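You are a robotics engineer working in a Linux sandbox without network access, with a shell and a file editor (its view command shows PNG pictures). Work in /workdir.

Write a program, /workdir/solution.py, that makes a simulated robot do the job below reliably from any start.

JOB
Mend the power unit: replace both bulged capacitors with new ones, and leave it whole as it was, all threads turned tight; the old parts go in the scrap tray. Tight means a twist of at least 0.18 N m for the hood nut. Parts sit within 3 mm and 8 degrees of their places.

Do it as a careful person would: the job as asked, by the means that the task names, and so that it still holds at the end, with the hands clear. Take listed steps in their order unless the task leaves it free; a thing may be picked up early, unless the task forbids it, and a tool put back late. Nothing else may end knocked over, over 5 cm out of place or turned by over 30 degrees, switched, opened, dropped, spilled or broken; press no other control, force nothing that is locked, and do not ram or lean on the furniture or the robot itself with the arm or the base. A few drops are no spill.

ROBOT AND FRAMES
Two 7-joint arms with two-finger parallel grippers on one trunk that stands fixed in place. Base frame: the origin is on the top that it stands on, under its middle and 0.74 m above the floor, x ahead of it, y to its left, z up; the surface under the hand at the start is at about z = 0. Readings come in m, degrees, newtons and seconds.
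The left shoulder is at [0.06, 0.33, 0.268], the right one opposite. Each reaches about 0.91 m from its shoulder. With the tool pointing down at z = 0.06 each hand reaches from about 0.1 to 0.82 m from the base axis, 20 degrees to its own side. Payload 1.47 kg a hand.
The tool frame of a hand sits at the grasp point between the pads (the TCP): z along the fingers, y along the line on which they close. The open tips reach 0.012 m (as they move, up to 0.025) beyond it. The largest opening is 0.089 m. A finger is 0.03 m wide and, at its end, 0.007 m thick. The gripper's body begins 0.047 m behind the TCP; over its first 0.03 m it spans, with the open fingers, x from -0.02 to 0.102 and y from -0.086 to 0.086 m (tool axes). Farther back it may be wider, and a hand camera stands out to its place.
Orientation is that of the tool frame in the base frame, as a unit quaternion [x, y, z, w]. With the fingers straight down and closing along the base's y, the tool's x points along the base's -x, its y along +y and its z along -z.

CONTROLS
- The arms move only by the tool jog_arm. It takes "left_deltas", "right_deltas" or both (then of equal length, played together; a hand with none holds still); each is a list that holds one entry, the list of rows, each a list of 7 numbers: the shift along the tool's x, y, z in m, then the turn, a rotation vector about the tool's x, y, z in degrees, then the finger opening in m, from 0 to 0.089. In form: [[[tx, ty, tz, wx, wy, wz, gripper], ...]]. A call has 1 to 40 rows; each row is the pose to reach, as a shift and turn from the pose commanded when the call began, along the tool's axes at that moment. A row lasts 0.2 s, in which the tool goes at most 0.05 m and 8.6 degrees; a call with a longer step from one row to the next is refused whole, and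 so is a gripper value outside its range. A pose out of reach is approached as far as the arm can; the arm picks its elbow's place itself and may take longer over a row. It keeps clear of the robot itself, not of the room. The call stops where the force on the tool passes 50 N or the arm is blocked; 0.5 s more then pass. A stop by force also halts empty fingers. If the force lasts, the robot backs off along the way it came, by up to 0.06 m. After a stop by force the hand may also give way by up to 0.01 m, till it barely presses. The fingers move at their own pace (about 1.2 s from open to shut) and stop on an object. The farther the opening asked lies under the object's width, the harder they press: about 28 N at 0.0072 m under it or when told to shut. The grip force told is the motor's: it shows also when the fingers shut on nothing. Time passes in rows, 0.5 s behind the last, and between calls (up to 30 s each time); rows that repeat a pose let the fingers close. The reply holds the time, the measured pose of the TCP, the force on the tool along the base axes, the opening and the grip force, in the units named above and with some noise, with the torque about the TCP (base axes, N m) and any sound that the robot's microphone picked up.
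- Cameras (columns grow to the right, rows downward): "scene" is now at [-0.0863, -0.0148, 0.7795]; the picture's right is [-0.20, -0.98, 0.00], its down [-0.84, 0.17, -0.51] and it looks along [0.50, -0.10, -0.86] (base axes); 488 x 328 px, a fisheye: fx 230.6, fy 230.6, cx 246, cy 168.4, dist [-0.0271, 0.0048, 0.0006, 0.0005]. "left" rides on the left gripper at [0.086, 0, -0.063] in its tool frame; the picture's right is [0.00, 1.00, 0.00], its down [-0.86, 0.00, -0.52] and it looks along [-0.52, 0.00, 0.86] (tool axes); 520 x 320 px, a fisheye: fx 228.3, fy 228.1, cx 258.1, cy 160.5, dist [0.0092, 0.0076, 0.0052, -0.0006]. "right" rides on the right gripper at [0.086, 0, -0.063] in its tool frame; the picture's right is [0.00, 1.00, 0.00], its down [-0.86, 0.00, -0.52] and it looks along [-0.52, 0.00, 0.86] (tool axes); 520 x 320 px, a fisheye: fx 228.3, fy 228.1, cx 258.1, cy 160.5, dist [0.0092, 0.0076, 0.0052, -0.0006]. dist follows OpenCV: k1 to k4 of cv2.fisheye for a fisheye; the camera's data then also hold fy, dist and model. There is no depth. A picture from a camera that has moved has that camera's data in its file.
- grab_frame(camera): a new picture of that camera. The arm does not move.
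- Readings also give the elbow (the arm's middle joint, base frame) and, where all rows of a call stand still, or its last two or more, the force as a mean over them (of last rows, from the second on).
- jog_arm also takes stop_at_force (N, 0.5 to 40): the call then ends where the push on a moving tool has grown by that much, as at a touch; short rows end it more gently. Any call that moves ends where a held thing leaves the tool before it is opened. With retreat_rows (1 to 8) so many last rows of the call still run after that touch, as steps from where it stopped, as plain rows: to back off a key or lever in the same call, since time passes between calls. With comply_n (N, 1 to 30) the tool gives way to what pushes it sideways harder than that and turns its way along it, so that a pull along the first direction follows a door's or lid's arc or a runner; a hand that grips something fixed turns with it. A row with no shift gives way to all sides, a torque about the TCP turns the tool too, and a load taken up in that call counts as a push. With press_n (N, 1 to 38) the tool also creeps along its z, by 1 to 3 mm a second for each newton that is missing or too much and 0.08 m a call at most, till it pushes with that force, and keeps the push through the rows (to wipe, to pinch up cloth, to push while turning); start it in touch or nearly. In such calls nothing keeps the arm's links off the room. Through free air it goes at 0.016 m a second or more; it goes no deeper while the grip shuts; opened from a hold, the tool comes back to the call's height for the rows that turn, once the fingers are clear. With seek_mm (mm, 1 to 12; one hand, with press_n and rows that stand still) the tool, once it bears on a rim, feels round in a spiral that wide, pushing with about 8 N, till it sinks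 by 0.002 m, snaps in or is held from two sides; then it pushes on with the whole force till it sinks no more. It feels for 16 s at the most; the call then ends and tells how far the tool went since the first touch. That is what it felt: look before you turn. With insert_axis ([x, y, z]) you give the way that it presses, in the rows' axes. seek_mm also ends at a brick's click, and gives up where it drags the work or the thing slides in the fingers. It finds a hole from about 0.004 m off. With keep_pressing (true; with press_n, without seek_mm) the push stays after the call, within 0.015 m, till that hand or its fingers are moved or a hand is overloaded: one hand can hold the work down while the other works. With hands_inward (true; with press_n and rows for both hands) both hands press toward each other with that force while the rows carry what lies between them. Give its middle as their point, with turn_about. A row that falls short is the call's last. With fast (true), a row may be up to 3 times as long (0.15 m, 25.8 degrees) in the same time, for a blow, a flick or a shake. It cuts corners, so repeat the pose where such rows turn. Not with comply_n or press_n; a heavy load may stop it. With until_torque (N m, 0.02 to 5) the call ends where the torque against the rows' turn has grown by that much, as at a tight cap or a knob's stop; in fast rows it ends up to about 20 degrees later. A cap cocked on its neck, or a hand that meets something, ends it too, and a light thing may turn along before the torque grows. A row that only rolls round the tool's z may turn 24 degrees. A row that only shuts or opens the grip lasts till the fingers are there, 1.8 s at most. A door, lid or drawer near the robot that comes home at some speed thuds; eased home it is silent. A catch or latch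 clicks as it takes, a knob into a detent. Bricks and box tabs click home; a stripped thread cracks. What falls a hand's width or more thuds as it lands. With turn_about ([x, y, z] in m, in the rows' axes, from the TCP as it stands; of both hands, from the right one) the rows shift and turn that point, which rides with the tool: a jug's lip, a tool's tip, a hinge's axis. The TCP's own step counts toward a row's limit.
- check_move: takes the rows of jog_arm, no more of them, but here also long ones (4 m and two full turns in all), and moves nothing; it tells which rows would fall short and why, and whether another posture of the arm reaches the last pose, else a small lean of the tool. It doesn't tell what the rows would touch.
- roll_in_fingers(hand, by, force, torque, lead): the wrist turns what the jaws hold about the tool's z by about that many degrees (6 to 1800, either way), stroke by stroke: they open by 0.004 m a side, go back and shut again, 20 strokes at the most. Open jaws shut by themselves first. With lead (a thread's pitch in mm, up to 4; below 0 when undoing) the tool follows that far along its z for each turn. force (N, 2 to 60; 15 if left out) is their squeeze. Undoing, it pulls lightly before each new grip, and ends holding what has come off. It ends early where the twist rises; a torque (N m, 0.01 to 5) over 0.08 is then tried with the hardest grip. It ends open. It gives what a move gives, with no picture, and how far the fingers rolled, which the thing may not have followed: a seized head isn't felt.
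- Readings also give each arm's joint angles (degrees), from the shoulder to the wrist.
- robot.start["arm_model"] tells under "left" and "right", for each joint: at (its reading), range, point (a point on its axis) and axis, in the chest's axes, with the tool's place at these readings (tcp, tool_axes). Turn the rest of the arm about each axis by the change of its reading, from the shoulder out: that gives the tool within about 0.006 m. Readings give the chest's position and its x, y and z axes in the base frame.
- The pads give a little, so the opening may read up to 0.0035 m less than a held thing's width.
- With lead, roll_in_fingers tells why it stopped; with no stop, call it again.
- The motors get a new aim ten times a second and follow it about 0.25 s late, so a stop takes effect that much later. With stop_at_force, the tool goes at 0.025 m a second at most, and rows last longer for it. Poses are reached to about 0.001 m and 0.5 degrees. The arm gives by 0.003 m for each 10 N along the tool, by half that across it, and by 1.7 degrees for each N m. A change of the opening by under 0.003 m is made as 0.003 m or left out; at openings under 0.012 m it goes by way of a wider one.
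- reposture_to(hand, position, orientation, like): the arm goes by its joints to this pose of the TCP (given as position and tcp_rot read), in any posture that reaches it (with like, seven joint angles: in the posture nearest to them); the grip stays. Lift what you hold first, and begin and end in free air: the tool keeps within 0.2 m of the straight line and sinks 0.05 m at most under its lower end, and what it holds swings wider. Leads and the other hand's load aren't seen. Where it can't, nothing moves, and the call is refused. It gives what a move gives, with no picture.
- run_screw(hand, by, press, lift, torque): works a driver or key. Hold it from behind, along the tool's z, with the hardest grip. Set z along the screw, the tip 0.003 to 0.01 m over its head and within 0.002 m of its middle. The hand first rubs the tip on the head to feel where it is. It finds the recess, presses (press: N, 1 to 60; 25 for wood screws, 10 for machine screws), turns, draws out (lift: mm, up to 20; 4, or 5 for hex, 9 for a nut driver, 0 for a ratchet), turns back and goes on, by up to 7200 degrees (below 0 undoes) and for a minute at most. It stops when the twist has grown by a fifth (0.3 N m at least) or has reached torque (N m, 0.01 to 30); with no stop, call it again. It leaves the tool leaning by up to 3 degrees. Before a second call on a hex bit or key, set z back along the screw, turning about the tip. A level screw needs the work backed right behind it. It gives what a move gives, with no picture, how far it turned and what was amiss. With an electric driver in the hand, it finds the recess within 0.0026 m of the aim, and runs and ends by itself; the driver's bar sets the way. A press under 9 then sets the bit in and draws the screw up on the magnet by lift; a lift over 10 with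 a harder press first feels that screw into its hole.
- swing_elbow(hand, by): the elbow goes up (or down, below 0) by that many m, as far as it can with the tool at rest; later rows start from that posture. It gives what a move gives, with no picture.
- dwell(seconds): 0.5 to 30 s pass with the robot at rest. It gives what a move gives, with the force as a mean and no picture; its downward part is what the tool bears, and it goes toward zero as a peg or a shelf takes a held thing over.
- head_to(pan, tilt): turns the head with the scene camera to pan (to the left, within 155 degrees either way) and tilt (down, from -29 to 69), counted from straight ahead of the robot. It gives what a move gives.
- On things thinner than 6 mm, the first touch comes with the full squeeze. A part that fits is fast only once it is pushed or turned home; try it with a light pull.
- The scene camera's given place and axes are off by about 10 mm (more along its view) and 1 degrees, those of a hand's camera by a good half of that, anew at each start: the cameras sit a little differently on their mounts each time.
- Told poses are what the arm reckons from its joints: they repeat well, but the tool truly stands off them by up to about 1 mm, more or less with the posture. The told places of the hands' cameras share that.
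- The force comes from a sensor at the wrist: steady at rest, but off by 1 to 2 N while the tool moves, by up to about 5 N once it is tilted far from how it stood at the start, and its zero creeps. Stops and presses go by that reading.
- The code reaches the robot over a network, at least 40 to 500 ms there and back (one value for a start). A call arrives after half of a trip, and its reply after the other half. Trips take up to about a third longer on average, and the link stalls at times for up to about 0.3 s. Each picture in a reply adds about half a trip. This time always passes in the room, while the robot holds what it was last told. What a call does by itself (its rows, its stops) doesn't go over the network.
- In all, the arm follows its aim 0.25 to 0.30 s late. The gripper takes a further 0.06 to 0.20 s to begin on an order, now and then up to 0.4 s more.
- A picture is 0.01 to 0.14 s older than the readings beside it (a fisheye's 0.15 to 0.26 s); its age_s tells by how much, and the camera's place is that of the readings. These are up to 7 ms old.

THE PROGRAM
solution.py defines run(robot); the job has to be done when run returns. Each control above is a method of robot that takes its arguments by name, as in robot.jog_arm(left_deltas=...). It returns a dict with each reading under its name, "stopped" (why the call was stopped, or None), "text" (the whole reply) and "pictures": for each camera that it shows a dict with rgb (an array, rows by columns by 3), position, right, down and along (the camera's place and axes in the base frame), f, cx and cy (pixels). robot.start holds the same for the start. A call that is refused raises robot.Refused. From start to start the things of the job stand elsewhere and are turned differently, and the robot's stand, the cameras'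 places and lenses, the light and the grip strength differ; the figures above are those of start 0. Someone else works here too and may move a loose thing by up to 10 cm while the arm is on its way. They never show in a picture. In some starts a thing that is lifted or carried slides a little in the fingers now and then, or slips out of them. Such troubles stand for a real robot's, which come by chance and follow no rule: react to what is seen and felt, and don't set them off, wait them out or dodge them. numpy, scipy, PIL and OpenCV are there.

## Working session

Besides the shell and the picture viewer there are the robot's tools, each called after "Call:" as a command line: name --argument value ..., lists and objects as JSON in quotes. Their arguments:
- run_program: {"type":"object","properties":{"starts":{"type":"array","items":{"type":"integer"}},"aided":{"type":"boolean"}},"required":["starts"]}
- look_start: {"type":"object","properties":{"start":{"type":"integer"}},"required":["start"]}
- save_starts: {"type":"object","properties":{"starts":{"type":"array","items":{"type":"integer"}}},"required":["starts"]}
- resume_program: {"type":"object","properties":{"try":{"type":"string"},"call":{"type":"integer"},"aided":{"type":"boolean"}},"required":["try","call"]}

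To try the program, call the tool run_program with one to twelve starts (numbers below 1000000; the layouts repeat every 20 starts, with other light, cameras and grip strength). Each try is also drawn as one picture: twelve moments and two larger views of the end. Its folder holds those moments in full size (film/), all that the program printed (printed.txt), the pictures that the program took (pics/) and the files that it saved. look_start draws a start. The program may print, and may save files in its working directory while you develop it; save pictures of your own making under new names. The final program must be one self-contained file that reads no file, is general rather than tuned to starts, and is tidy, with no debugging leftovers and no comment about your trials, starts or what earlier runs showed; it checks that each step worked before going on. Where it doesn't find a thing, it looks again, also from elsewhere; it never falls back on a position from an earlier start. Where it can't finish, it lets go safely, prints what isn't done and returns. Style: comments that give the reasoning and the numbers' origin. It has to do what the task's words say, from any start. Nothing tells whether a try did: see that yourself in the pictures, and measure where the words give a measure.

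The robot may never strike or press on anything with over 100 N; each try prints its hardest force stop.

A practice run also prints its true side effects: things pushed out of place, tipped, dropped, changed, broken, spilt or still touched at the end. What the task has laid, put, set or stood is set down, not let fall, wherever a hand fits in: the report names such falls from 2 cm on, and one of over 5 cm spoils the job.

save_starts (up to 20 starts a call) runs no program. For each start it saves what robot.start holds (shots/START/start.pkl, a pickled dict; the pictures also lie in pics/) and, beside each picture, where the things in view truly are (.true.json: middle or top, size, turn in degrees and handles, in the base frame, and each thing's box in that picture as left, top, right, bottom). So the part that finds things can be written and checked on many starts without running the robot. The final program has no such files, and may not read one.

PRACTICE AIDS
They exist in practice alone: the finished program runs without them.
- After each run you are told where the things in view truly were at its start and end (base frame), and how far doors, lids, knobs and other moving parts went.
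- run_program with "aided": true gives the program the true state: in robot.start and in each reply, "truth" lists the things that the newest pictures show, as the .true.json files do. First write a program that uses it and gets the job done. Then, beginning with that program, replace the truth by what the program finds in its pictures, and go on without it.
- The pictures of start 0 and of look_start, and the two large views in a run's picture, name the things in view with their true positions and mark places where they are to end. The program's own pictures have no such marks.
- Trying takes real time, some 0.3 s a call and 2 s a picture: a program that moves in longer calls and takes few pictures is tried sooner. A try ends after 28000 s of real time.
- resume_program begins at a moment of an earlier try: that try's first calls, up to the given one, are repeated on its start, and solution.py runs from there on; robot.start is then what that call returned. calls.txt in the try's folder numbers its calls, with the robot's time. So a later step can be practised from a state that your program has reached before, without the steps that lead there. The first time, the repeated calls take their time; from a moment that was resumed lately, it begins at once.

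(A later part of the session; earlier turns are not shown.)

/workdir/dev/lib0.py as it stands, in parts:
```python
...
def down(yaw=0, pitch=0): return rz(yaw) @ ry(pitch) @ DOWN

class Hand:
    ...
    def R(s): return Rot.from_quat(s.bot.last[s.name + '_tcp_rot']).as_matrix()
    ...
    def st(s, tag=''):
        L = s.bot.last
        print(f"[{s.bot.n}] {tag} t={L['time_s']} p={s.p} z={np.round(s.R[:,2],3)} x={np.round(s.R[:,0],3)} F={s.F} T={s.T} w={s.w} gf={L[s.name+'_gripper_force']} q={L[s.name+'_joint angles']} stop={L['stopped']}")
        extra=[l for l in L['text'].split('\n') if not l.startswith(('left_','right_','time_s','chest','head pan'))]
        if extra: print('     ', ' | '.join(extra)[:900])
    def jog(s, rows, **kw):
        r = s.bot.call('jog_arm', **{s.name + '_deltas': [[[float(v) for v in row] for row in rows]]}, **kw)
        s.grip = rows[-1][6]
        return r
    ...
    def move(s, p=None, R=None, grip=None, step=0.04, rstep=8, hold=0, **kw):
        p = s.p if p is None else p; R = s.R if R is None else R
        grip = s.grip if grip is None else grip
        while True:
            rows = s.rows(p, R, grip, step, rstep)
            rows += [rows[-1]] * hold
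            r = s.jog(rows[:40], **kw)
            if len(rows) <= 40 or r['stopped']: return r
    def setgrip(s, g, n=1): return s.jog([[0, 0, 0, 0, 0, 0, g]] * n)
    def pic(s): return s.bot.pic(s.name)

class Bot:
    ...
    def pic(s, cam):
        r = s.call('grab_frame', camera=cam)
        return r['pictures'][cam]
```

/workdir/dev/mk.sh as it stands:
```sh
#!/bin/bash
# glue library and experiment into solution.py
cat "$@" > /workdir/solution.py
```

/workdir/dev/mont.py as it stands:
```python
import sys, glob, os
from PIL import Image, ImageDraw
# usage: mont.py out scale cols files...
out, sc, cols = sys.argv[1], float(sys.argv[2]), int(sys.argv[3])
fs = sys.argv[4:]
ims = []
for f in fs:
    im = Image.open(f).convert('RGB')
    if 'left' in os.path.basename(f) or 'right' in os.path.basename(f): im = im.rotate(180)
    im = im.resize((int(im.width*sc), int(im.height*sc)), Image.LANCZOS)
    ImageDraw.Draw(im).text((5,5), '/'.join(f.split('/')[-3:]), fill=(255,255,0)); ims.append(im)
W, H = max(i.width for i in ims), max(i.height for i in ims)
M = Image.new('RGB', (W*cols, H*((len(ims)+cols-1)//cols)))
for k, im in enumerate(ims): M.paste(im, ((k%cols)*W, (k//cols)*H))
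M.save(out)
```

View /workdir/view/a.png

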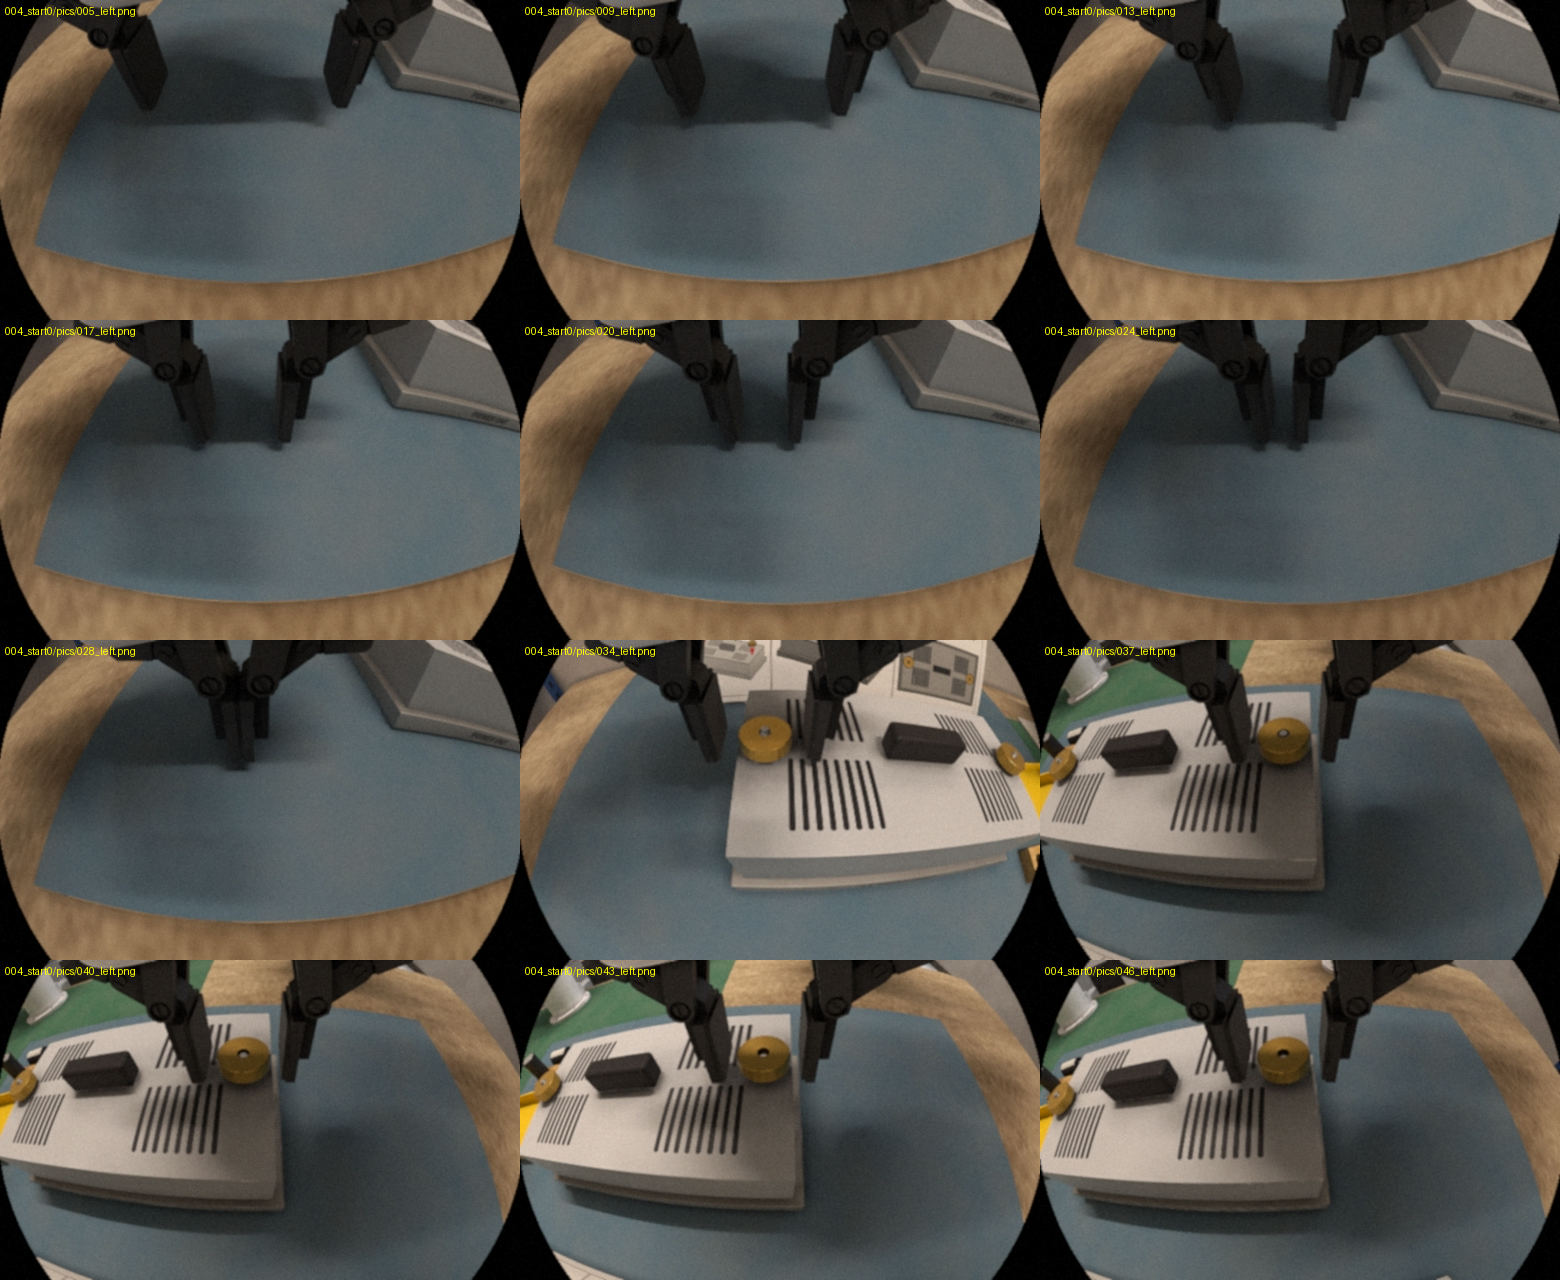

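```bash
cd /workdir; grep -m2 'stopped in row' runs/004_start0/printed.txt | cut -c230-; cat > dev/e3.py <<'EOF'
def unscrew(b, H, c, yaw0, n=7, fast=False):
    H.move([c[0],c[1],0.15], down(0), grip=0.04)
    H.move([c[0],c[1],0.15], down(yaw0))
    H.move([c[0],c[1],0.1045], down(yaw0), step=0.02, hold=1); H.st('at nut')
    for k in range(n):
        rows=[[0,0,0,0,0,0,0.0]]
        N=13; A=312
        if fast: N=6
        rows+=[[0,0,-0.001*A/360*i/N,0,0,-A*i/N,0.0] for i in range(1,N+1)]
        H.jog(rows, fast=fast); H.st('turned')
        if k>=5:
            H.jog([[0,0,-0.0015*i,0,0,0,0.0] for i in range(1,5)], stop_at_force=5); H.st('pull')
            if not b.last['stopped']:
                H.pic(); print([t for t in b.last['truth'] if t['name']=='hood nut'])
                return
        rows=[[0,0,0,0,0,0,0.036]]+[[0,0,0,0,0,A*i/N,0.036] for i in range(1,N+1)]
        H.jog(rows, fast=fast); H.st('back')

def run(robot):
    b = Bot(robot); L, R = b.L, b.Rr
    R.move([0.30,-0.30,0.30], down())
    for c,fast,park in (((0.399,0.198),False,(0.28,0.25)),((0.399,0.002),True,(0.28,0.18))):
        unscrew(b,L,c,-15,9,fast)
        L.move(L.p+[0,0,0.05], L.R, step=0.01); L.st('lifted')
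        L.jog([[0,0,0,0,0,24*i,0] for i in range(1,13)])
        L.move([*park,0.15], down()); L.pic()
        L.move([*park,0.045], down())
        L.move([*park,0.025], down(), step=0.002, stop_at_force=3); L.st('set')
        L.setgrip(0.04)
        L.move([*park,0.16], down())
    L.move([0.399,0.1,0.16], down(90), grip=0.045)
    L.move([0.399,0.1,0.105], down(90), step=0.02); L.pic()
    L.setgrip(0.0); L.st('handle')
    L.move([0.399,0.1,0.19], down(90), step=0.005, stop_at_force=15, hold=2); L.st('hood up'); L.pic()
    R.pic()
    L.move([0.399,0.36,0.19], down(90)); L.st()
    L.move([0.399,0.36,0.10], down(90))
    L.move([0.399,0.36,0.07], down(90), step=0.002, stop_at_force=5); L.st('set')
    L.setgrip(0.045)
    L.move([0.399,0.36,0.25], down(90))
    R.move([0.42,0.1,0.2], down()); R.pic()
    print(b.last['truth'])
    R.move([0.40,0.1,0.13], down()); R.pic()
    R.move([0.47,0.1,0.13], down()); R.pic()
    b.pic('scene')
EOF
dev/mk.sh dev/lib0.py dev/e3.py
```

```text
e on the tool changed by as much as was asked; the commanded pose now lies on the row's line, as far along as the tool got
got
```

Call:
run_program --starts '[0]' --aided true

```text
start 0: the program crashed; ended at 78 s after 32 calls; force stops 0; side effects: none; picture: runs/005_start0/film.png
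truly, at the start (base frame, m): vented hood middle [0.399, 0.1, 0.062], turned -90.0 degrees; capacitor middle [0.278, -0.143, 0.02], turned 4.0 degrees; capacitor middle [0.319, -0.16, 0.041], turned -90.0 degrees; hood nut middle [0.399, 0.198, 0.083], turned -90.0 degrees; hood nut middle [0.399, 0.002, 0.083], turned -90.0 degrees; scrap top [0.405, -0.168, 0.012], turned 96.0 degrees; power unit middle [0.399, 0.1, 0.05], turned -90.0 degrees; power job board middle [0.474, 0.1, 0.012], turned -90.0 degrees; power unit leaflet middle [0.635, 0.1, 0.141], turned -90.0 degrees; scrap tray middle [0.405, -0.168, 0.02], turned 96.0 degrees
truly, at the end (base frame, m): vented hood middle [0.399, 0.1, 0.062], turned -90.0 degrees; capacitor middle [0.278, -0.143, 0.02], turned 4.0 degrees; capacitor middle [0.319, -0.16, 0.041], turned -90.0 degrees; hood nut middle [0.28, 0.25, 0.015], turned 0.0 degrees; hood nut middle [0.399, 0.002, 0.083], turned -90.0 degrees; scrap top [0.405, -0.168, 0.012], turned 96.0 degrees; power unit middle [0.399, 0.1, 0.05], turned -90.0 degrees; power job board middle [0.474, 0.1, 0.012], turned -90.0 degrees; scrap tray middle [0.405, -0.168, 0.02], turned 96.0 degrees; power unit leaflet middle [0.635, 0.1, 0.141], turned -90.0 degrees; caddy leaflet middle [0.529, -0.55, 0.133], turned -90.0 degrees; pocket torch middle [0.085, -0.585, 0.048], turned -86.0 degrees
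5 q=[26.3, -10.4, -5.1, 148.4, -1.2, 41.6, 139.1] stop=None
      left joints allow a turn about the tool's z of: [360.0, -40.0]
[{'name': 'hood nut', 'centre': [0.399, 0.198, 0.095], 'size': [0.026, 0.026, 0.013], 'yaw': -63.0, 'tilt': 0, 'foot_top_z': [0.089, 0.102]}, {'name': 'hood nut', 'centre': [0.399, 0.002, 0.083], 'size': [0.026, 0.026, 0.013], 'yaw': -90.0, 'tilt': 0, 'foot_top_z': [0.077, 0.09]}]
[21] lifted t=60.7 p=[0.3995 0.1984 0.1672] z=[-0.    -0.004 -1.   ] x=[-0.454  0.891 -0.004] F=[-0.2  0.4 -0.6] T=[-0.05 -0.03  0.  ] w=0.026 gf=28.0 q=[25.7, -15.9, -4.5, 143.9, -1.3, 51.8, 139.2] stop=None
      left joints allow a turn about the tool's z of: [360.0, -40.0]
[26] set t=68.9 p=[0.28   0.2496 0.0365] z=[-0.002 -0.006 -1.   ] x=[-1.     0.     0.002] F=[0.1 0.2 0.7] T=[0.03 0.03 0.  ] w=0.026 gf=27.9 q=[56.8, -27.8, -50.5, 173.8, -42.1, 31.9, -132.7] stop=stopped in row 7 (left hand): the force on the tool changed by as much as was asked; the commanded pose now lies on the row's line, as far along as the tool got
      left joints allow a turn about the tool's z of: [60.0, -350.0] | stopped in row 7 (left hand): the force on the tool changed by as much as was asked; the commanded pose now lies on the row's line, as far along as the tool got
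[31] at nut t=77.4 p=[0.3986 0.0013 0.1045] z=[ 0.006  0.001 -1.   ] x=[-0.966  0.258 -0.006] F=[-0.1  0.   0.3] T=[ 0.01 -0.02  0.  ] w=0.04 gf=0.0 q=[80.8, 12.9, -37.3, 126.2, 10.7, 43.9, -158.5] stop=None
      left joints allow a turn about the tool's z of: [20.0, -360.0]
Traceback (most recent call last):
  File "solution.py", line 84, in run
    unscrew(b,L,c,-15,9,fast)
    ~~~~~~~^^^^^^^^^^^^^^^^^^
  File "solution.py", line 71, in unscrew
    H.jog(rows, fast=fast); H.st('turned')
    ~~~~~^^^^^^^^^^^^^^^^^
  File "solution.py", line 31, in jog
    r = s.bot.call('jog_arm', **{s.name + '_deltas': [[[float(v) for v in row] for row in rows]]}, **kw)
  File "solution.py", line 56, in call
    r = getattr(s.robot, name)(**kw); s.n += 1
Refused: row 2 steps farther than a row can; nothing moved
```

```bash
cd /workdir; grep '^\[[0-9]' runs/005_start0/printed.txt | cut -c1-260 | head -22
```

```text
[4] at nut t=5.6 p=[0.399  0.198  0.1044] z=[ 0.002  0.002 -1.   ] x=[-0.966  0.258 -0.002] F=[-0.3  0.1  0. ] T=[-0.01 -0.03  0.01] w=0.0405 gf=0.1 q=[61.1, -10.9, -40.5, 148.6, -11.2, 40.2, -165.2] stop=None
[5] turned t=9.6 p=[0.3991 0.1982 0.106 ] z=[ 0.002 -0.004 -1.   ] x=[-0.455  0.89  -0.004] F=[-0.6  0.5  0.5] T=[-0.04 -0.05 -0.02] w=0.0275 gf=28.2 q=[27.3, -8.7, -6.2, 148.8, -1.2, 39.7, 139.1] stop=None
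[6] back t=13.3 p=[0.3989 0.1976 0.1057] z=[-0.001 -0.008 -1.   ] x=[-0.965  0.262 -0.001] F=[-0.4 -0.2  0.1] T=[ 0.02 -0.05 -0.01] w=0.0356 gf=0.1 q=[61.8, -11.2, -41.3, 148.4, -10.7, 40.5, -165.9] stop=None
[7] turned t=17.4 p=[0.3989 0.1983 0.1062] z=[ 0.005 -0.003 -1.   ] x=[-0.455  0.89  -0.005] F=[-0.8 -0.2  0.5] T=[ 0.   -0.09 -0.02] w=0.0273 gf=27.9 q=[28.0, -8.9, -6.8, 148.9, -1.6, 39.5, 139.5] stop=None
[8] back t=21.2 p=[0.3995 0.198  0.1066] z=[-0.001 -0.004 -1.   ] x=[-0.965  0.264 -0.001] F=[-0.3 -0.2  0.3] T=[ 0.03 -0.05  0.  ] w=0.0363 gf=0.0 q=[60.7, -11.1, -40.2, 148.3, -10.7, 40.7, -166.0] stop=None
[9] turned t=25.3 p=[0.3991 0.198  0.1072] z=[ 0.004 -0.    -1.   ] x=[-0.455  0.89  -0.002] F=[-0.5 -0.2  1.2] T=[ 0.01 -0.02  0.01] w=0.026 gf=27.7 q=[26.2, -8.9, -5.0, 148.7, -1.2, 39.9, 139.3] stop=None
[10] back t=28.9 p=[0.399  0.1984 0.1073] z=[ 0.003 -0.008 -1.   ] x=[-0.966  0.26  -0.005] F=[ 0.   0.1 -0.1] T=[-0.01  0.    0.  ] w=0.0361 gf=0.1 q=[62.6, -11.9, -42.2, 148.6, -11.8, 40.6, -165.1] stop=None
[11] turned t=32.9 p=[0.399  0.198  0.1083] z=[ 0.002 -0.001 -1.   ] x=[-0.459  0.888 -0.002] F=[-0.5 -0.4  0.5] T=[-0.03 -0.02  0.  ] w=0.026 gf=28.0 q=[28.2, -9.0, -7.1, 148.5, -1.7, 40.3, 139.8] stop=None
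[12] back t=36.8 p=[0.3992 0.1981 0.109 ] z=[ 0.001 -0.008 -1.   ] x=[-0.966  0.26  -0.003] F=[-0.4 -0.2  0.1] T=[ 0.02 -0.06  0.01] w=0.0361 gf=0.0 q=[61.4, -11.9, -41.0, 148.4, -11.3, 40.9, -165.4] stop=None
[13] turned t=40.6 p=[0.3992 0.1979 0.1099] z=[ 0.002 -0.001 -1.   ] x=[-0.458  0.889 -0.002] F=[ 0.1 -0.1  0.5] T=[-0.02  0.01  0.02] w=0.026 gf=27.9 q=[25.7, -9.2, -4.5, 148.5, -1.1, 40.5, 139.3] stop=None
[14] back t=44.6 p=[0.3988 0.1979 0.1095] z=[ 0.001 -0.004 -1.   ] x=[-0.966  0.26  -0.003] F=[-0.2  0.   0.1] T=[ 0.01 -0.03  0.  ] w=0.0361 gf=0.0 q=[62.3, -12.1, -41.7, 148.4, -12.0, 41.1, -164.7] stop=None
[15] turned t=48.6 p=[0.3991 0.1982 0.1104] z=[ 0.001 -0.003 -1.   ] x=[-0.459  0.888 -0.003] F=[-0.2 -0.2  0.3] T=[ 0.    0.02 -0.01] w=0.026 gf=27.5 q=[26.7, -9.2, -5.5, 148.4, -1.3, 40.7, 139.5] stop=None
[16] pull t=49.8 p=[0.399  0.1982 0.1104] z=[ 0.001 -0.003 -1.   ] x=[-0.458  0.889 -0.003] F=[0.3 0.1 0. ] T=[-0.04  0.05  0.02] w=0.026 gf=27.9 q=[26.7, -9.2, -5.5, 148.4, -1.3, 40.7, 139.4] stop=stopped in row 3 (left hand): the force on the tool changed by
[17] back t=53.5 p=[0.3992 0.1977 0.1106] z=[ 0.001 -0.004 -1.   ] x=[-0.966  0.26  -0.003] F=[0. 0. 0.] T=[ 0.01 -0.01 -0.01] w=0.0361 gf=0.0 q=[55.6, -11.2, -34.8, 148.3, -9.4, 41.1, -166.8] stop=None
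[18] turned t=57.5 p=[0.399  0.1983 0.1113] z=[ 0.006 -0.006 -1.   ] x=[-0.459  0.888 -0.008] F=[0.1 0.1 0.1] T=[ 0.   -0.01  0.  ] w=0.026 gf=27.6 q=[26.3, -9.5, -5.2, 148.6, -1.1, 40.5, 139.2] stop=None
[19] pull t=58.9 p=[0.3988 0.1981 0.1169] z=[ 0.007 -0.004 -1.   ] x=[-0.455  0.89  -0.007] F=[-0.2  0.1 -0.3] T=[-0.01 -0.04  0.  ] w=0.026 gf=27.5 q=[26.3, -10.4, -5.1, 148.4, -1.2, 41.6, 139.1] stop=None
[21] lifted t=60.7 p=[0.3995 0.1984 0.1672] z=[-0.    -0.004 -1.   ] x=[-0.454  0.891 -0.004] F=[-0.2  0.4 -0.6] T=[-0.05 -0.03  0.  ] w=0.026 gf=28.0 q=[25.7, -15.9, -4.5, 143.9, -1.3, 51.8, 139.2] stop=None
[26] set t=68.9 p=[0.28   0.2496 0.0365] z=[-0.002 -0.006 -1.   ] x=[-1.     0.     0.002] F=[0.1 0.2 0.7] T=[0.03 0.03 0.  ] w=0.026 gf=27.9 q=[56.8, -27.8, -50.5, 173.8, -42.1, 31.9, -132.7] stop=stopped in row 7 (left hand): the force on the tool changed by
[31] at nut t=77.4 p=[0.3986 0.0013 0.1045] z=[ 0.006  0.001 -1.   ] x=[-0.966  0.258 -0.006] F=[-0.1  0.   0.3] T=[ 0.01 -0.02  0.  ] w=0.04 gf=0.0 q=[80.8, 12.9, -37.3, 126.2, 10.7, 43.9, -158.5] stop=None
```

```bash
cd /workdir; ls -la --time-style=full-iso runs/005_start0 runs/004_start0 | head -30; cat > dev/e3.py <<'EOF'
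def unscrew(b, H, n=7):
    for k in range(n):
        rows=[[0,0,0,0,0,0,0.0]]
        N=13; A=312
        rows+=[[0,0,-0.001*A/360*i/N,0,0,-A*i/N,0.0] for i in range(1,N+1)]
        H.jog(rows); H.st('turned')
        if k>=6:
            H.jog([[0,0,-0.0015*i,0,0,0,0.0] for i in range(1,5)], stop_at_force=5); H.st('pull')
            if not b.last['stopped']:
                return
        rows=[[0,0,0,0,0,0,0.036]]+[[0,0,0,0,0,A*i/N,0.036] for i in range(1,N+1)]
        H.jog(rows); H.st('back')

def run(robot):
    b = Bot(robot); L, R = b.L, b.Rr
    for c,fast,park in (((0.399,0.002),True,(0.28,0.18)),):
        unscrew(b,L,9)
        L.move(L.p+[0,0,0.05], L.R, step=0.01); L.st('lifted')
        L.jog([[0,0,0,0,0,24*i,0] for i in range(1,13)])
        L.move([*park,0.15], down()); L.pic()
        L.move([*park,0.045], down())
        L.move([*park,0.025], down(), step=0.002, stop_at_force=3); L.st('set')
        L.setgrip(0.04)
        L.move([*park,0.16], down())
    L.move([0.399,0.1,0.16], down(90), grip=0.045)
    L.move([0.399,0.1,0.105], down(90), step=0.02); L.pic()
    L.setgrip(0.0); L.st('handle')
    L.move([0.399,0.1,0.19], down(90), step=0.005, stop_at_force=15, hold=2); L.st('hood up'); L.pic()
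    R.pic()
    L.move([0.399,0.36,0.19], down(90)); L.st()
    L.move([0.399,0.36,0.10], down(90))
    L.move([0.399,0.36,0.07], down(90), step=0.002, stop_at_force=5); L.st('set')
    L.setgrip(0.045)
    L.move([0.399,0.36,0.25], down(90))
    R.move([0.42,0.1,0.2], down()); R.pic()
    print(b.last['truth'])
    R.move([0.40,0.1,0.13], down()); R.pic()
    R.move([0.47,0.1,0.13], down()); R.pic()
    b.pic('scene')
EOF
dev/mk.sh dev/lib0.py dev/e3.py
```

```text
runs/004_start0:
total 1412
drwxr-xr-x 4 agent agent    4096 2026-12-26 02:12:20.460716389 +0000 .
drwxr-xr-x 6 agent agent    4096 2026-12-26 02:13:41.924719825 +0000 ..
-rw-r--r-- 1 agent agent     691 1970-01-01 00:00:00.000000000 +0000 calls.txt
drwxr-xr-x 2 agent agent    4096 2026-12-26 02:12:20.440716388 +0000 film
-rw-r--r-- 1 agent agent 1407416 1970-01-01 00:00:00.000000000 +0000 film.png
drwxr-xr-x 2 agent agent    4096 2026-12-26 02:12:04.122356403 +0000 pics
-rw-r--r-- 1 agent agent   10707 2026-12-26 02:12:04.136715700 +0000 printed.txt
-rw-r--r-- 1 agent agent    3578 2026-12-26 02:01:37.109627949 +0000 solution.py

runs/005_start0:
total 1408
drwxr-xr-x 4 agent agent    4096 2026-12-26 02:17:10.724728632 +0000 .
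drwxr-xr-x 6 agent agent    4096 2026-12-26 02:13:41.924719825 +0000 ..
-rw-r--r-- 1 agent agent     550 1970-01-01 00:00:00.000000000 +0000 calls.txt
drwxr-xr-x 2 agent agent    4096 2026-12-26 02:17:10.700728631 +0000 film
-rw-r--r-- 1 agent agent 1404512 1970-01-01 00:00:00.000000000 +0000 film.png
drwxr-xr-x 2 agent agent    4096 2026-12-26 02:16:39.525987647 +0000 pics
-rw-r--r-- 1 agent agent    7116 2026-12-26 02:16:59.372728153 +0000 printed.txt
-rw-r--r-- 1 agent agent    4876 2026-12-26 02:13:41.933842354 +0000 solution.py
```

Call:
resume_program --try "005_start0" --call 31 --aided true

```text
start 0: the program ran to its end; ended at 168 s after 41 calls; force stops 0; side effects: none; picture: runs/006_start0/film.png
truly, at the start (base frame, m): vented hood middle [0.399, 0.1, 0.062], turned -90.0 degrees; capacitor middle [0.278, -0.143, 0.02], turned 4.0 degrees; capacitor middle [0.319, -0.16, 0.041], turned -90.0 degrees; hood nut middle [0.399, 0.198, 0.083], turned -90.0 degrees; hood nut middle [0.399, 0.002, 0.083], turned -90.0 degrees; scrap top [0.405, -0.168, 0.012], turned 96.0 degrees; power unit middle [0.399, 0.1, 0.05], turned -90.0 degrees; power job board middle [0.474, 0.1, 0.012], turned -90.0 degrees; power unit leaflet middle [0.635, 0.1, 0.141], turned -90.0 degrees; scrap tray middle [0.405, -0.168, 0.02], turned 96.0 degrees
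truly, at the end (base frame, m): clamp bar middle [0.399, 0.1, 0.071], turned -90.0 degrees; vented hood middle [0.399, 0.359, 0.043], turned -90.0 degrees; capacitor middle [0.278, -0.143, 0.02], turned 4.0 degrees; capacitor middle [0.399, 0.122, 0.043], turned -90.0 degrees; capacitor middle [0.319, -0.16, 0.041], turned -90.0 degrees; capacitor middle [0.399, 0.034, 0.043], turned -90.0 degrees; hood nut middle [0.28, 0.25, 0.015], turned 0.0 degrees; hood nut middle [0.279, 0.18, 0.015], turned 0.0 degrees; bulged capacitor middle [0.399, 0.166, 0.043], turned -90.0 degrees; bulged capacitor middle [0.399, 0.078, 0.043], turned -90.0 degrees; scrap top [0.405, -0.168, 0.012], turned 96.0 degrees; power job board middle [0.474, 0.1, 0.012], turned -90.0 degrees; power unit middle [0.399, 0.1, 0.05], turned -90.0 degrees; power unit leaflet middle [0.635, 0.1, 0.141], turned -90.0 degrees; scrap tray middle [0.405, -0.168, 0.02], turned 96.0 degrees
.6, 41.2, -71.5] stop=stopped in row 10 (left hand): the force on the tool changed by as much as was asked; the commanded pose now lies on the row's line, as far along as the tool got
      left joints allow a turn about the tool's z of: [130.0, -260.0] | stopped in row 10 (left hand): the force on the tool changed by as much as was asked; the commanded pose now lies on the row's line, as far along as the tool got
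[{'name': 'clamp bar', 'centre': [0.399, 0.1, 0.071], 'size': [0.214, 0.016, 0.008], 'yaw': -90.0, 'tilt': 0, 'foot_top_z': [0.067, 0.075]}, {'name': 'vented hood', 'centre': [0.399, 0.359, 0.043], 'size': [0.228, 0.126, 0.071], 'yaw': -90.0, 'tilt': 0, 'foot_top_z': [0.008, 0.079]}, {'name': 'capacitor', 'centre': [0.278, -0.143, 0.02], 'size': [0.025, 0.025, 0.047], 'yaw': 4.0, 'tilt': 90, 'foot_top_z': [0.006, 0.035]}, {'name': 'capacitor', 'centre': [0.399, 0.122, 0.043], 'size': [0.025, 0.025, 0.047], 'yaw': -90.0, 'tilt': 0, 'foot_top_z': [0.019, 0.066]}, {'name': 'capacitor', 'centre': [0.319, -0.16, 0.041], 'size': [0.025, 0.025, 0.047], 'yaw': -90.0, 'tilt': 0, 'foot_top_z': [0.017, 0.064]}, {'name': 'capacitor', 'centre': [0.399, 0.034, 0.043], 'size': [0.025, 0.025, 0.047], 'yaw': -90.0, 'tilt': 0, 'foot_top_z': [0.019, 0.066]}, {'name': 'hood nut', 'centre': [0.28, 0.25, 0.015], 'size': [0.026, 0.026, 0.013], 'yaw': 0.0, 'tilt': 0, 'foot_top_z': [0.008, 0.021]}, {'name': 'hood nut', 'centre': [0.279, 0.18, 0.015], 'size': [0.026, 0.026, 0.013], 'yaw': 0.0, 'tilt': 0, 'foot_top_z': [0.008, 0.021]}, {'name': 'bulged capacitor', 'centre': [0.399, 0.166, 0.043], 'size': [0.025, 0.025, 0.047], 'yaw': -90.0, 'tilt': 0, 'foot_top_z': [0.019, 0.066]}, {'name': 'bulged capacitor', 'centre': [0.399, 0.078, 0.043], 'size': [0.025, 0.025, 0.047], 'yaw': -90.0, 'tilt': 0, 'foot_top_z': [0.019, 0.066]}, {'name': 'scrap', 'top': [0.405, -0.168, 0.012], 'size': [0.124, 0.09], 'yaw': 96.0}, {'name': 'power unit', 'centre': [0.399, 0.1, 0.05], 'size': [0.244, 0.138, 0.084], 'yaw': -90.0, 'tilt': 0, 'foot_top_z': [0.008, 0.092]}, {'name': 'power job board', 'centre': [0.474, 0.1, 0.012], 'size': [0.72, 0.53, 0.024], 'yaw': -90.0, 'tilt': 0, 'foot_top_z': [0.0, 0.024]}, {'name':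 'power unit leaflet', 'centre': [0.635, 0.1, 0.141], 'size': [0.42, 0.193, 0.265], 'yaw': -90.0, 'tilt': 0, 'foot_top_z': [0.008, 0.273]}, {'name': 'scrap tray', 'centre': [0.405, -0.168, 0.02], 'size': [0.13, 0.096, 0.024], 'yaw': 96.0, 'tilt': 0, 'foot_top_z': [0.008, 0.032]}]
```

```bash
cd /workdir; grep '^\[[0-9]' runs/006_start0/printed.txt | cut -c1-260 | tail -8; ls runs/006_start0/pics/*png;  python3 dev/mont.py view/a.png 2 2 $(ls runs/006_start0/pics/*.png | tail -6); tail -12 runs/006_start0/calls.txt
```

```text
[13] turned t=128.3 p=[0.399  0.0016 0.1106] z=[ 0.008  0.002 -1.   ] x=[-0.459  0.888 -0.002] F=[-0.2 -0.2  0.2] T=[ 0.04 -0.02  0.  ] w=0.026 gf=28.1 q=[118.0, 46.7, -83.4, 122.1, 53.3, 63.8, 124.5] stop=None
[14] pull t=129.8 p=[0.3993 0.0016 0.1162] z=[ 0.004  0.002 -1.   ] x=[-0.458  0.889  0.   ] F=[-0.3 -0.4 -0.5] T=[ 0.07 -0.05 -0.01] w=0.026 gf=27.9 q=[118.3, 46.3, -84.1, 121.8, 52.5, 64.5, 124.8] stop=None
[15] lifted t=131.6 p=[0.3985 0.0012 0.1668] z=[ 0.004  0.002 -1.   ] x=[-0.458  0.889  0.   ] F=[ 0.1 -0.1 -0.5] T=[0.02 0.01 0.  ] w=0.026 gf=27.8 q=[121.8, 44.0, -91.1, 119.0, 47.3, 70.0, 127.4] stop=None
[20] set t=140.0 p=[0.2797 0.1796 0.0352] z=[ 0.    -0.004 -1.   ] x=[-1.    -0.002  0.   ] F=[-0.6 -0.2  0.9] T=[ 0.04 -0.07  0.  ] w=0.026 gf=27.5 q=[81.7, -20.9, -57.7, 168.0, -38.1, 28.8, -119.6] stop=stopped in row 8 (left hand): the force on the tool cha
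[26] handle t=148.6 p=[0.3987 0.1003 0.1048] z=[-0.003 -0.003 -1.   ] x=[ 0.    -1.     0.003] F=[-0.5 -0.6  0. ] T=[ 0.18 -0.05  0.06] w=0.0161 gf=28.2 q=[70.3, -0.3, -36.3, 139.6, 0.1, 40.5, -56.0] stop=None
[27] hood up t=153.2 p=[0.3989 0.0999 0.1904] z=[-0.003 -0.003 -1.   ] x=[ 0.    -1.     0.003] F=[-0.4 -0.3 -1.9] T=[ 0.06 -0.06 -0.01] w=0.0161 gf=28.0 q=[72.4, -11.2, -36.9, 133.0, -7.9, 56.2, -49.6] stop=None
[30]  t=155.5 p=[0.3984 0.3605 0.1902] z=[ 0.003  0.    -1.   ] x=[ 0. -1.  0.] F=[ 0.1 -0.3 -2. ] T=[0.06 0.   0.  ] w=0.0161 gf=27.9 q=[50.1, -36.6, -49.9, 144.4, -30.4, 64.4, -69.4] stop=None
[32] set t=159.3 p=[0.3995 0.3595 0.0867] z=[ 0.003  0.    -1.   ] x=[ 0. -1.  0.] F=[-0.2 -0.2 -1.6] T=[ 0.    0.02 -0.02] w=0.0161 gf=27.7 q=[58.1, -22.2, -66.1, 152.6, -31.6, 41.2, -71.5] stop=stopped in row 10 (left hand): the force on the tool changed by 
runs/006_start0/pics/069_left.png
runs/006_start0/pics/077_left.png
runs/006_start0/pics/080_left.png
runs/006_start0/pics/082_right.png
runs/006_start0/pics/090_right.png
runs/006_start0/pics/092_right.png
runs/006_start0/pics/094_right.png
runs/006_start0/pics/095_scene.png
61 155.5 s jog_arm
62 156.8 s jog_arm
63 159.3 s jog_arm
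64 160.7 s jog_arm
65 162.3 s jog_arm
66 165.2 s jog_arm
67 165.2 s grab_frame
68 166.3 s jog_arm
69 166.4 s grab_frame
70 167.6 s jog_arm
71 167.8 s grab_frame
72 167.9 s grab_frame
```

View /workdir/view/a.png

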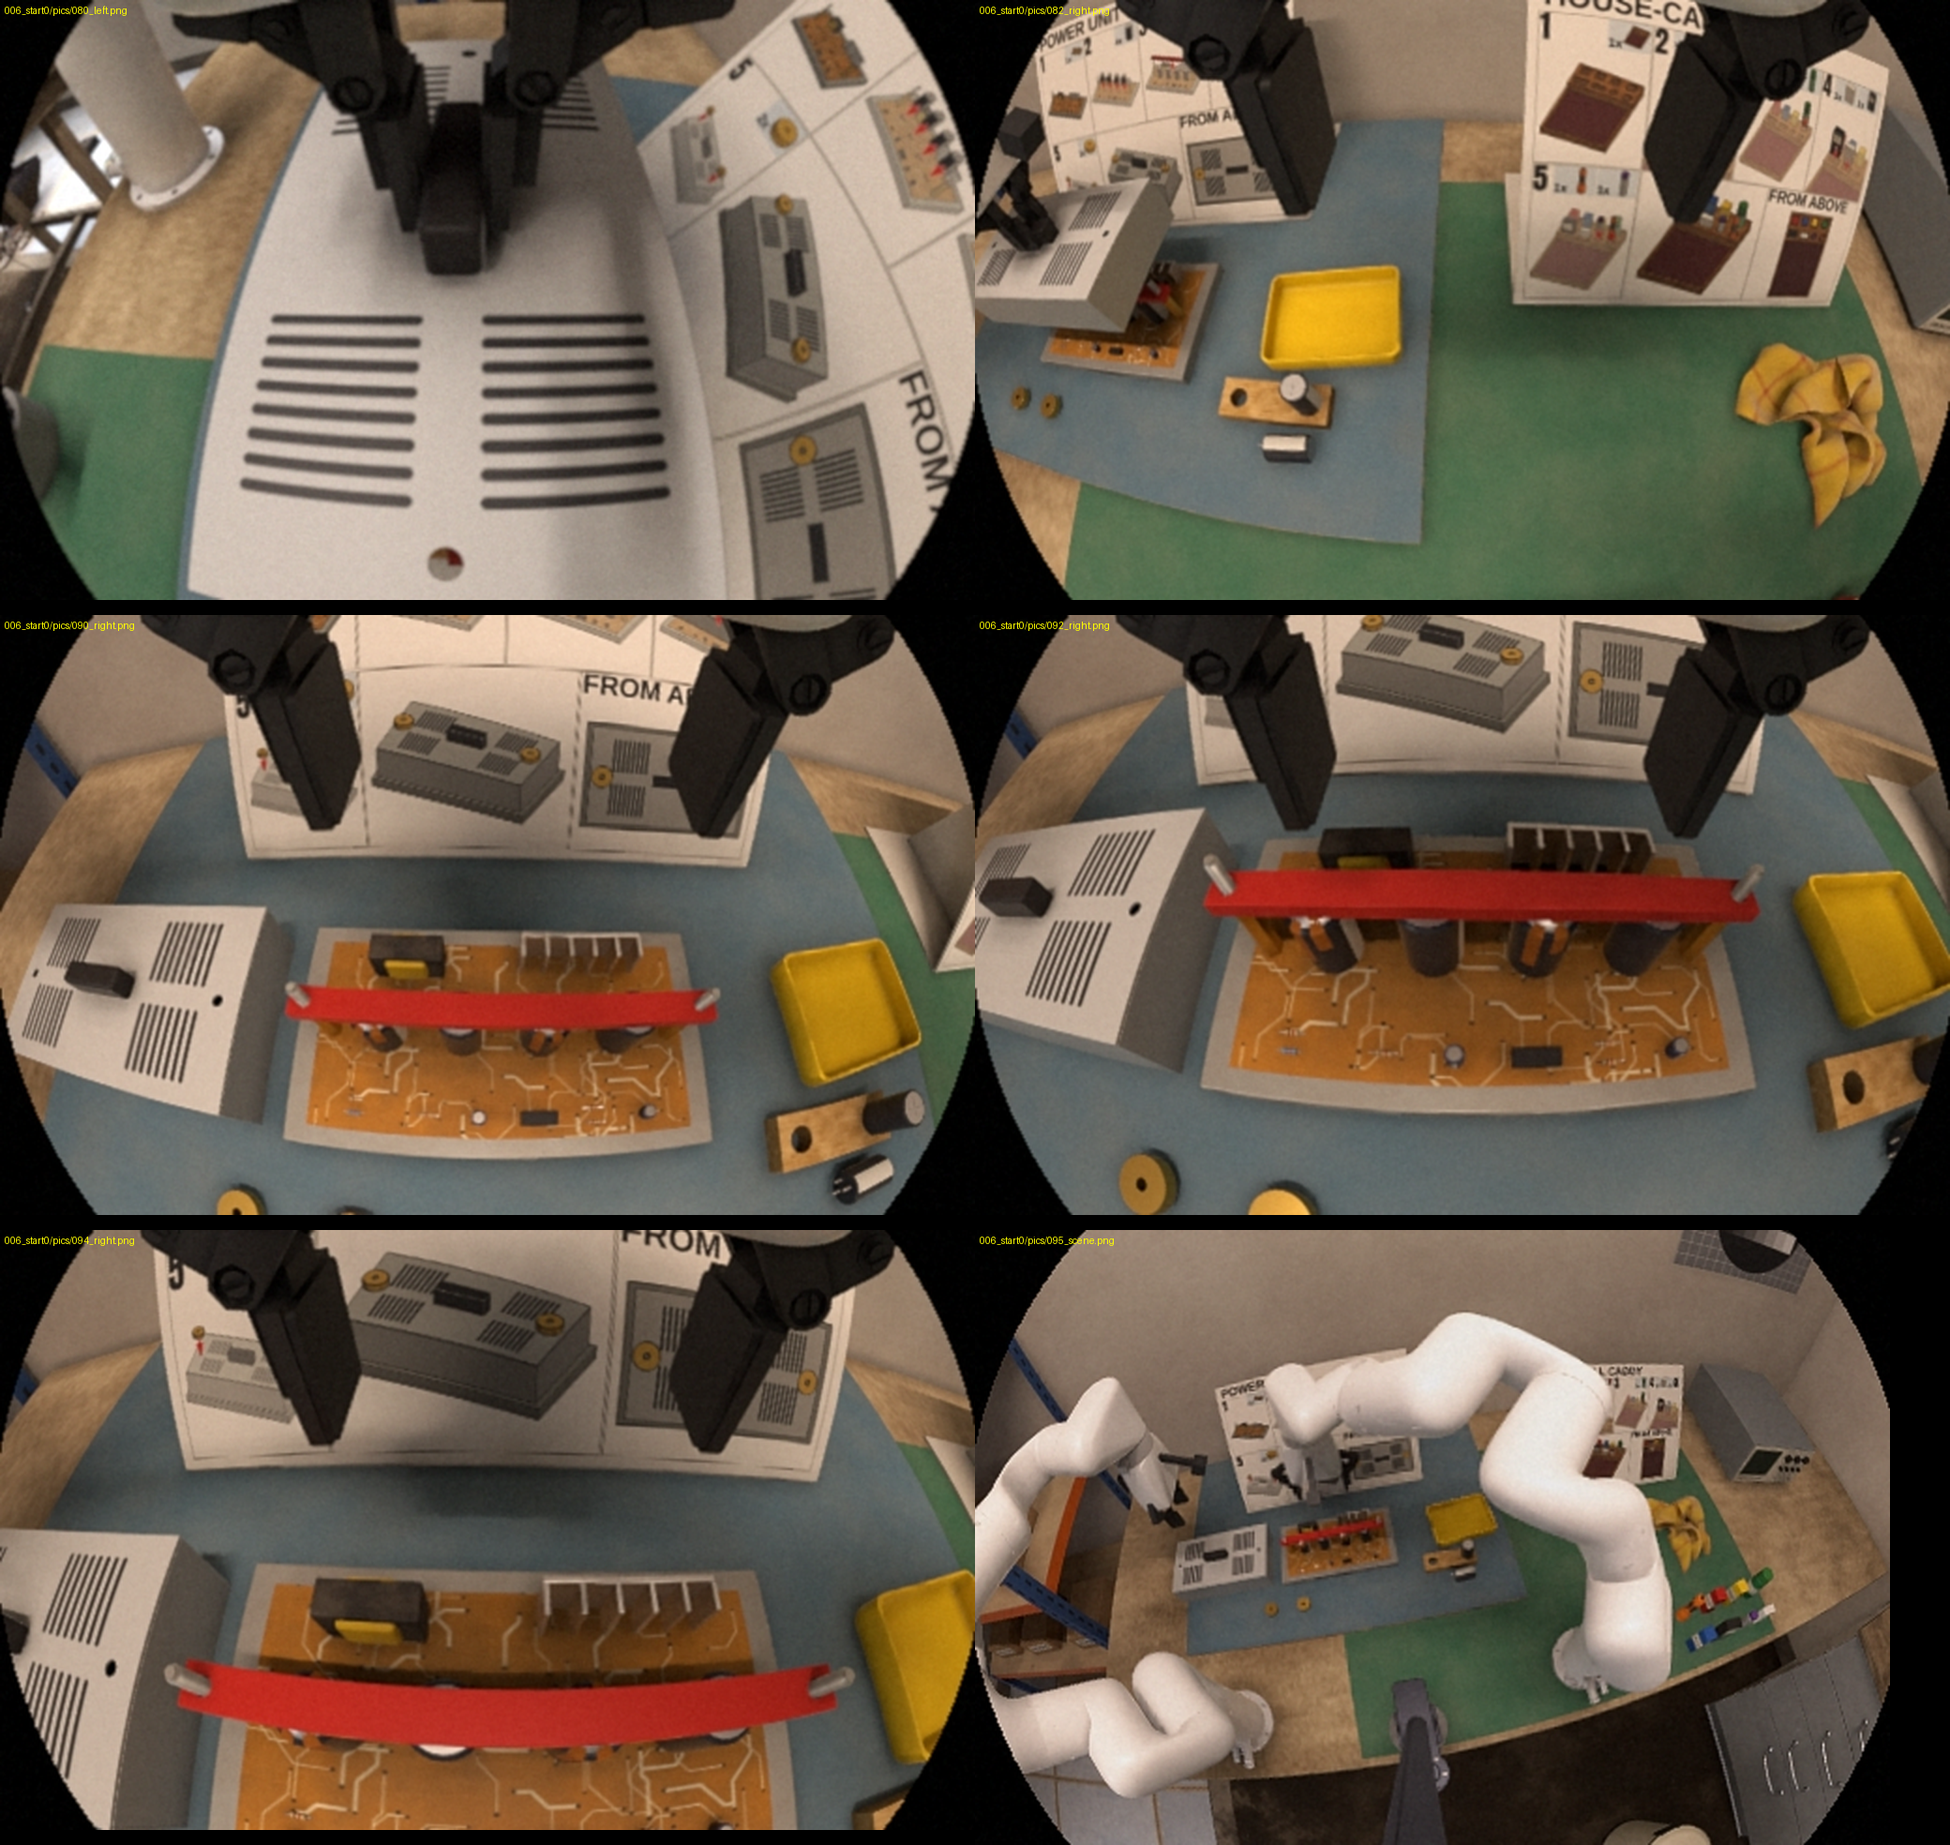

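```bash
cd /workdir; cat > dev/e4.py <<'EOF'
def tr(b,*names): print([(t['name'],t['centre'],t['yaw'],t['tilt']) for t in b.last['truth'] if any(n in t['name'] for n in names)])
def run(robot):
    b = Bot(robot); L, R = b.L, b.Rr
    R.st('r')
    R.move([0.42,0.1,0.2], down())
    R.move([0.30,-0.35,0.25], down())
    L.move([0.399,0.1,0.16], down(90), grip=0.04); L.pic()
    L.move([0.399,0.1,0.0937], down(90), step=0.02, hold=1); L.pic()
    L.setgrip(0.0); L.st('bar')
    L.move([0.399,0.1,0.135], down(90), step=0.005, stop_at_force=10); L.st('bar up'); L.pic()
    L.move([0.235,0.2,0.135], down(90))
    L.move([0.235,0.2,0.045], down(90))
    L.move([0.235,0.2,0.025], down(90), step=0.003, stop_at_force=3); L.st('bar set')
    L.setgrip(0.04)
    L.move([0.235,0.2,0.16], down(90), grip=0.089); L.pic()
    L.move([0.42,0.1,0.16], down(0)); L.pic()
    L.move([0.399,0.12,0.13], down(90)); L.pic()
    L.move([0.399,0.078,0.12], down(90), grip=0.045); L.pic()
    L.move([0.399,0.078,0.066], down(90), step=0.02, hold=1); L.pic()
    L.setgrip(0.0); L.st('cap')
    for k in range(5):
        L.jog([[0,0,-0.001*i,0,0,0,0] for i in (1,2)]); L.st('pull')
    L.move([0.399,0.078,0.125], down(90), step=0.01); L.pic(); tr(b,'bulged')
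    L.move([0.405,-0.168,0.125], down(90)); L.st()
    L.move([0.405,-0.168,0.07], down(90))
    L.move([0.405,-0.168,0.04], down(90), step=0.003, stop_at_force=3); L.st('cap set')
    L.setgrip(0.05); L.pic()
    L.move([0.405,-0.168,0.14], down(90), grip=0.089); L.pic(); tr(b,'bulged')
    L.move([0.47,0.078,0.11], down(0)); L.pic()
    R.move([0.35,-0.2,0.2], down())
    L.move([0.399,0.36,0.2], down(90))
    R.move([0.47,0.078,0.15], down(0))
    R.move([0.46,0.078,0.09], down(0)); R.pic(); R.st()
    R.move([0.40,0.078,0.10], down(0)); R.pic()
    R.move([0.30,-0.35,0.25], down())
    L.move([0.319,-0.16,0.14], down(90), grip=0.04); L.pic(); L.st()
EOF
dev/mk.sh dev/lib0.py dev/e4.py
```

```text
(no output)
```

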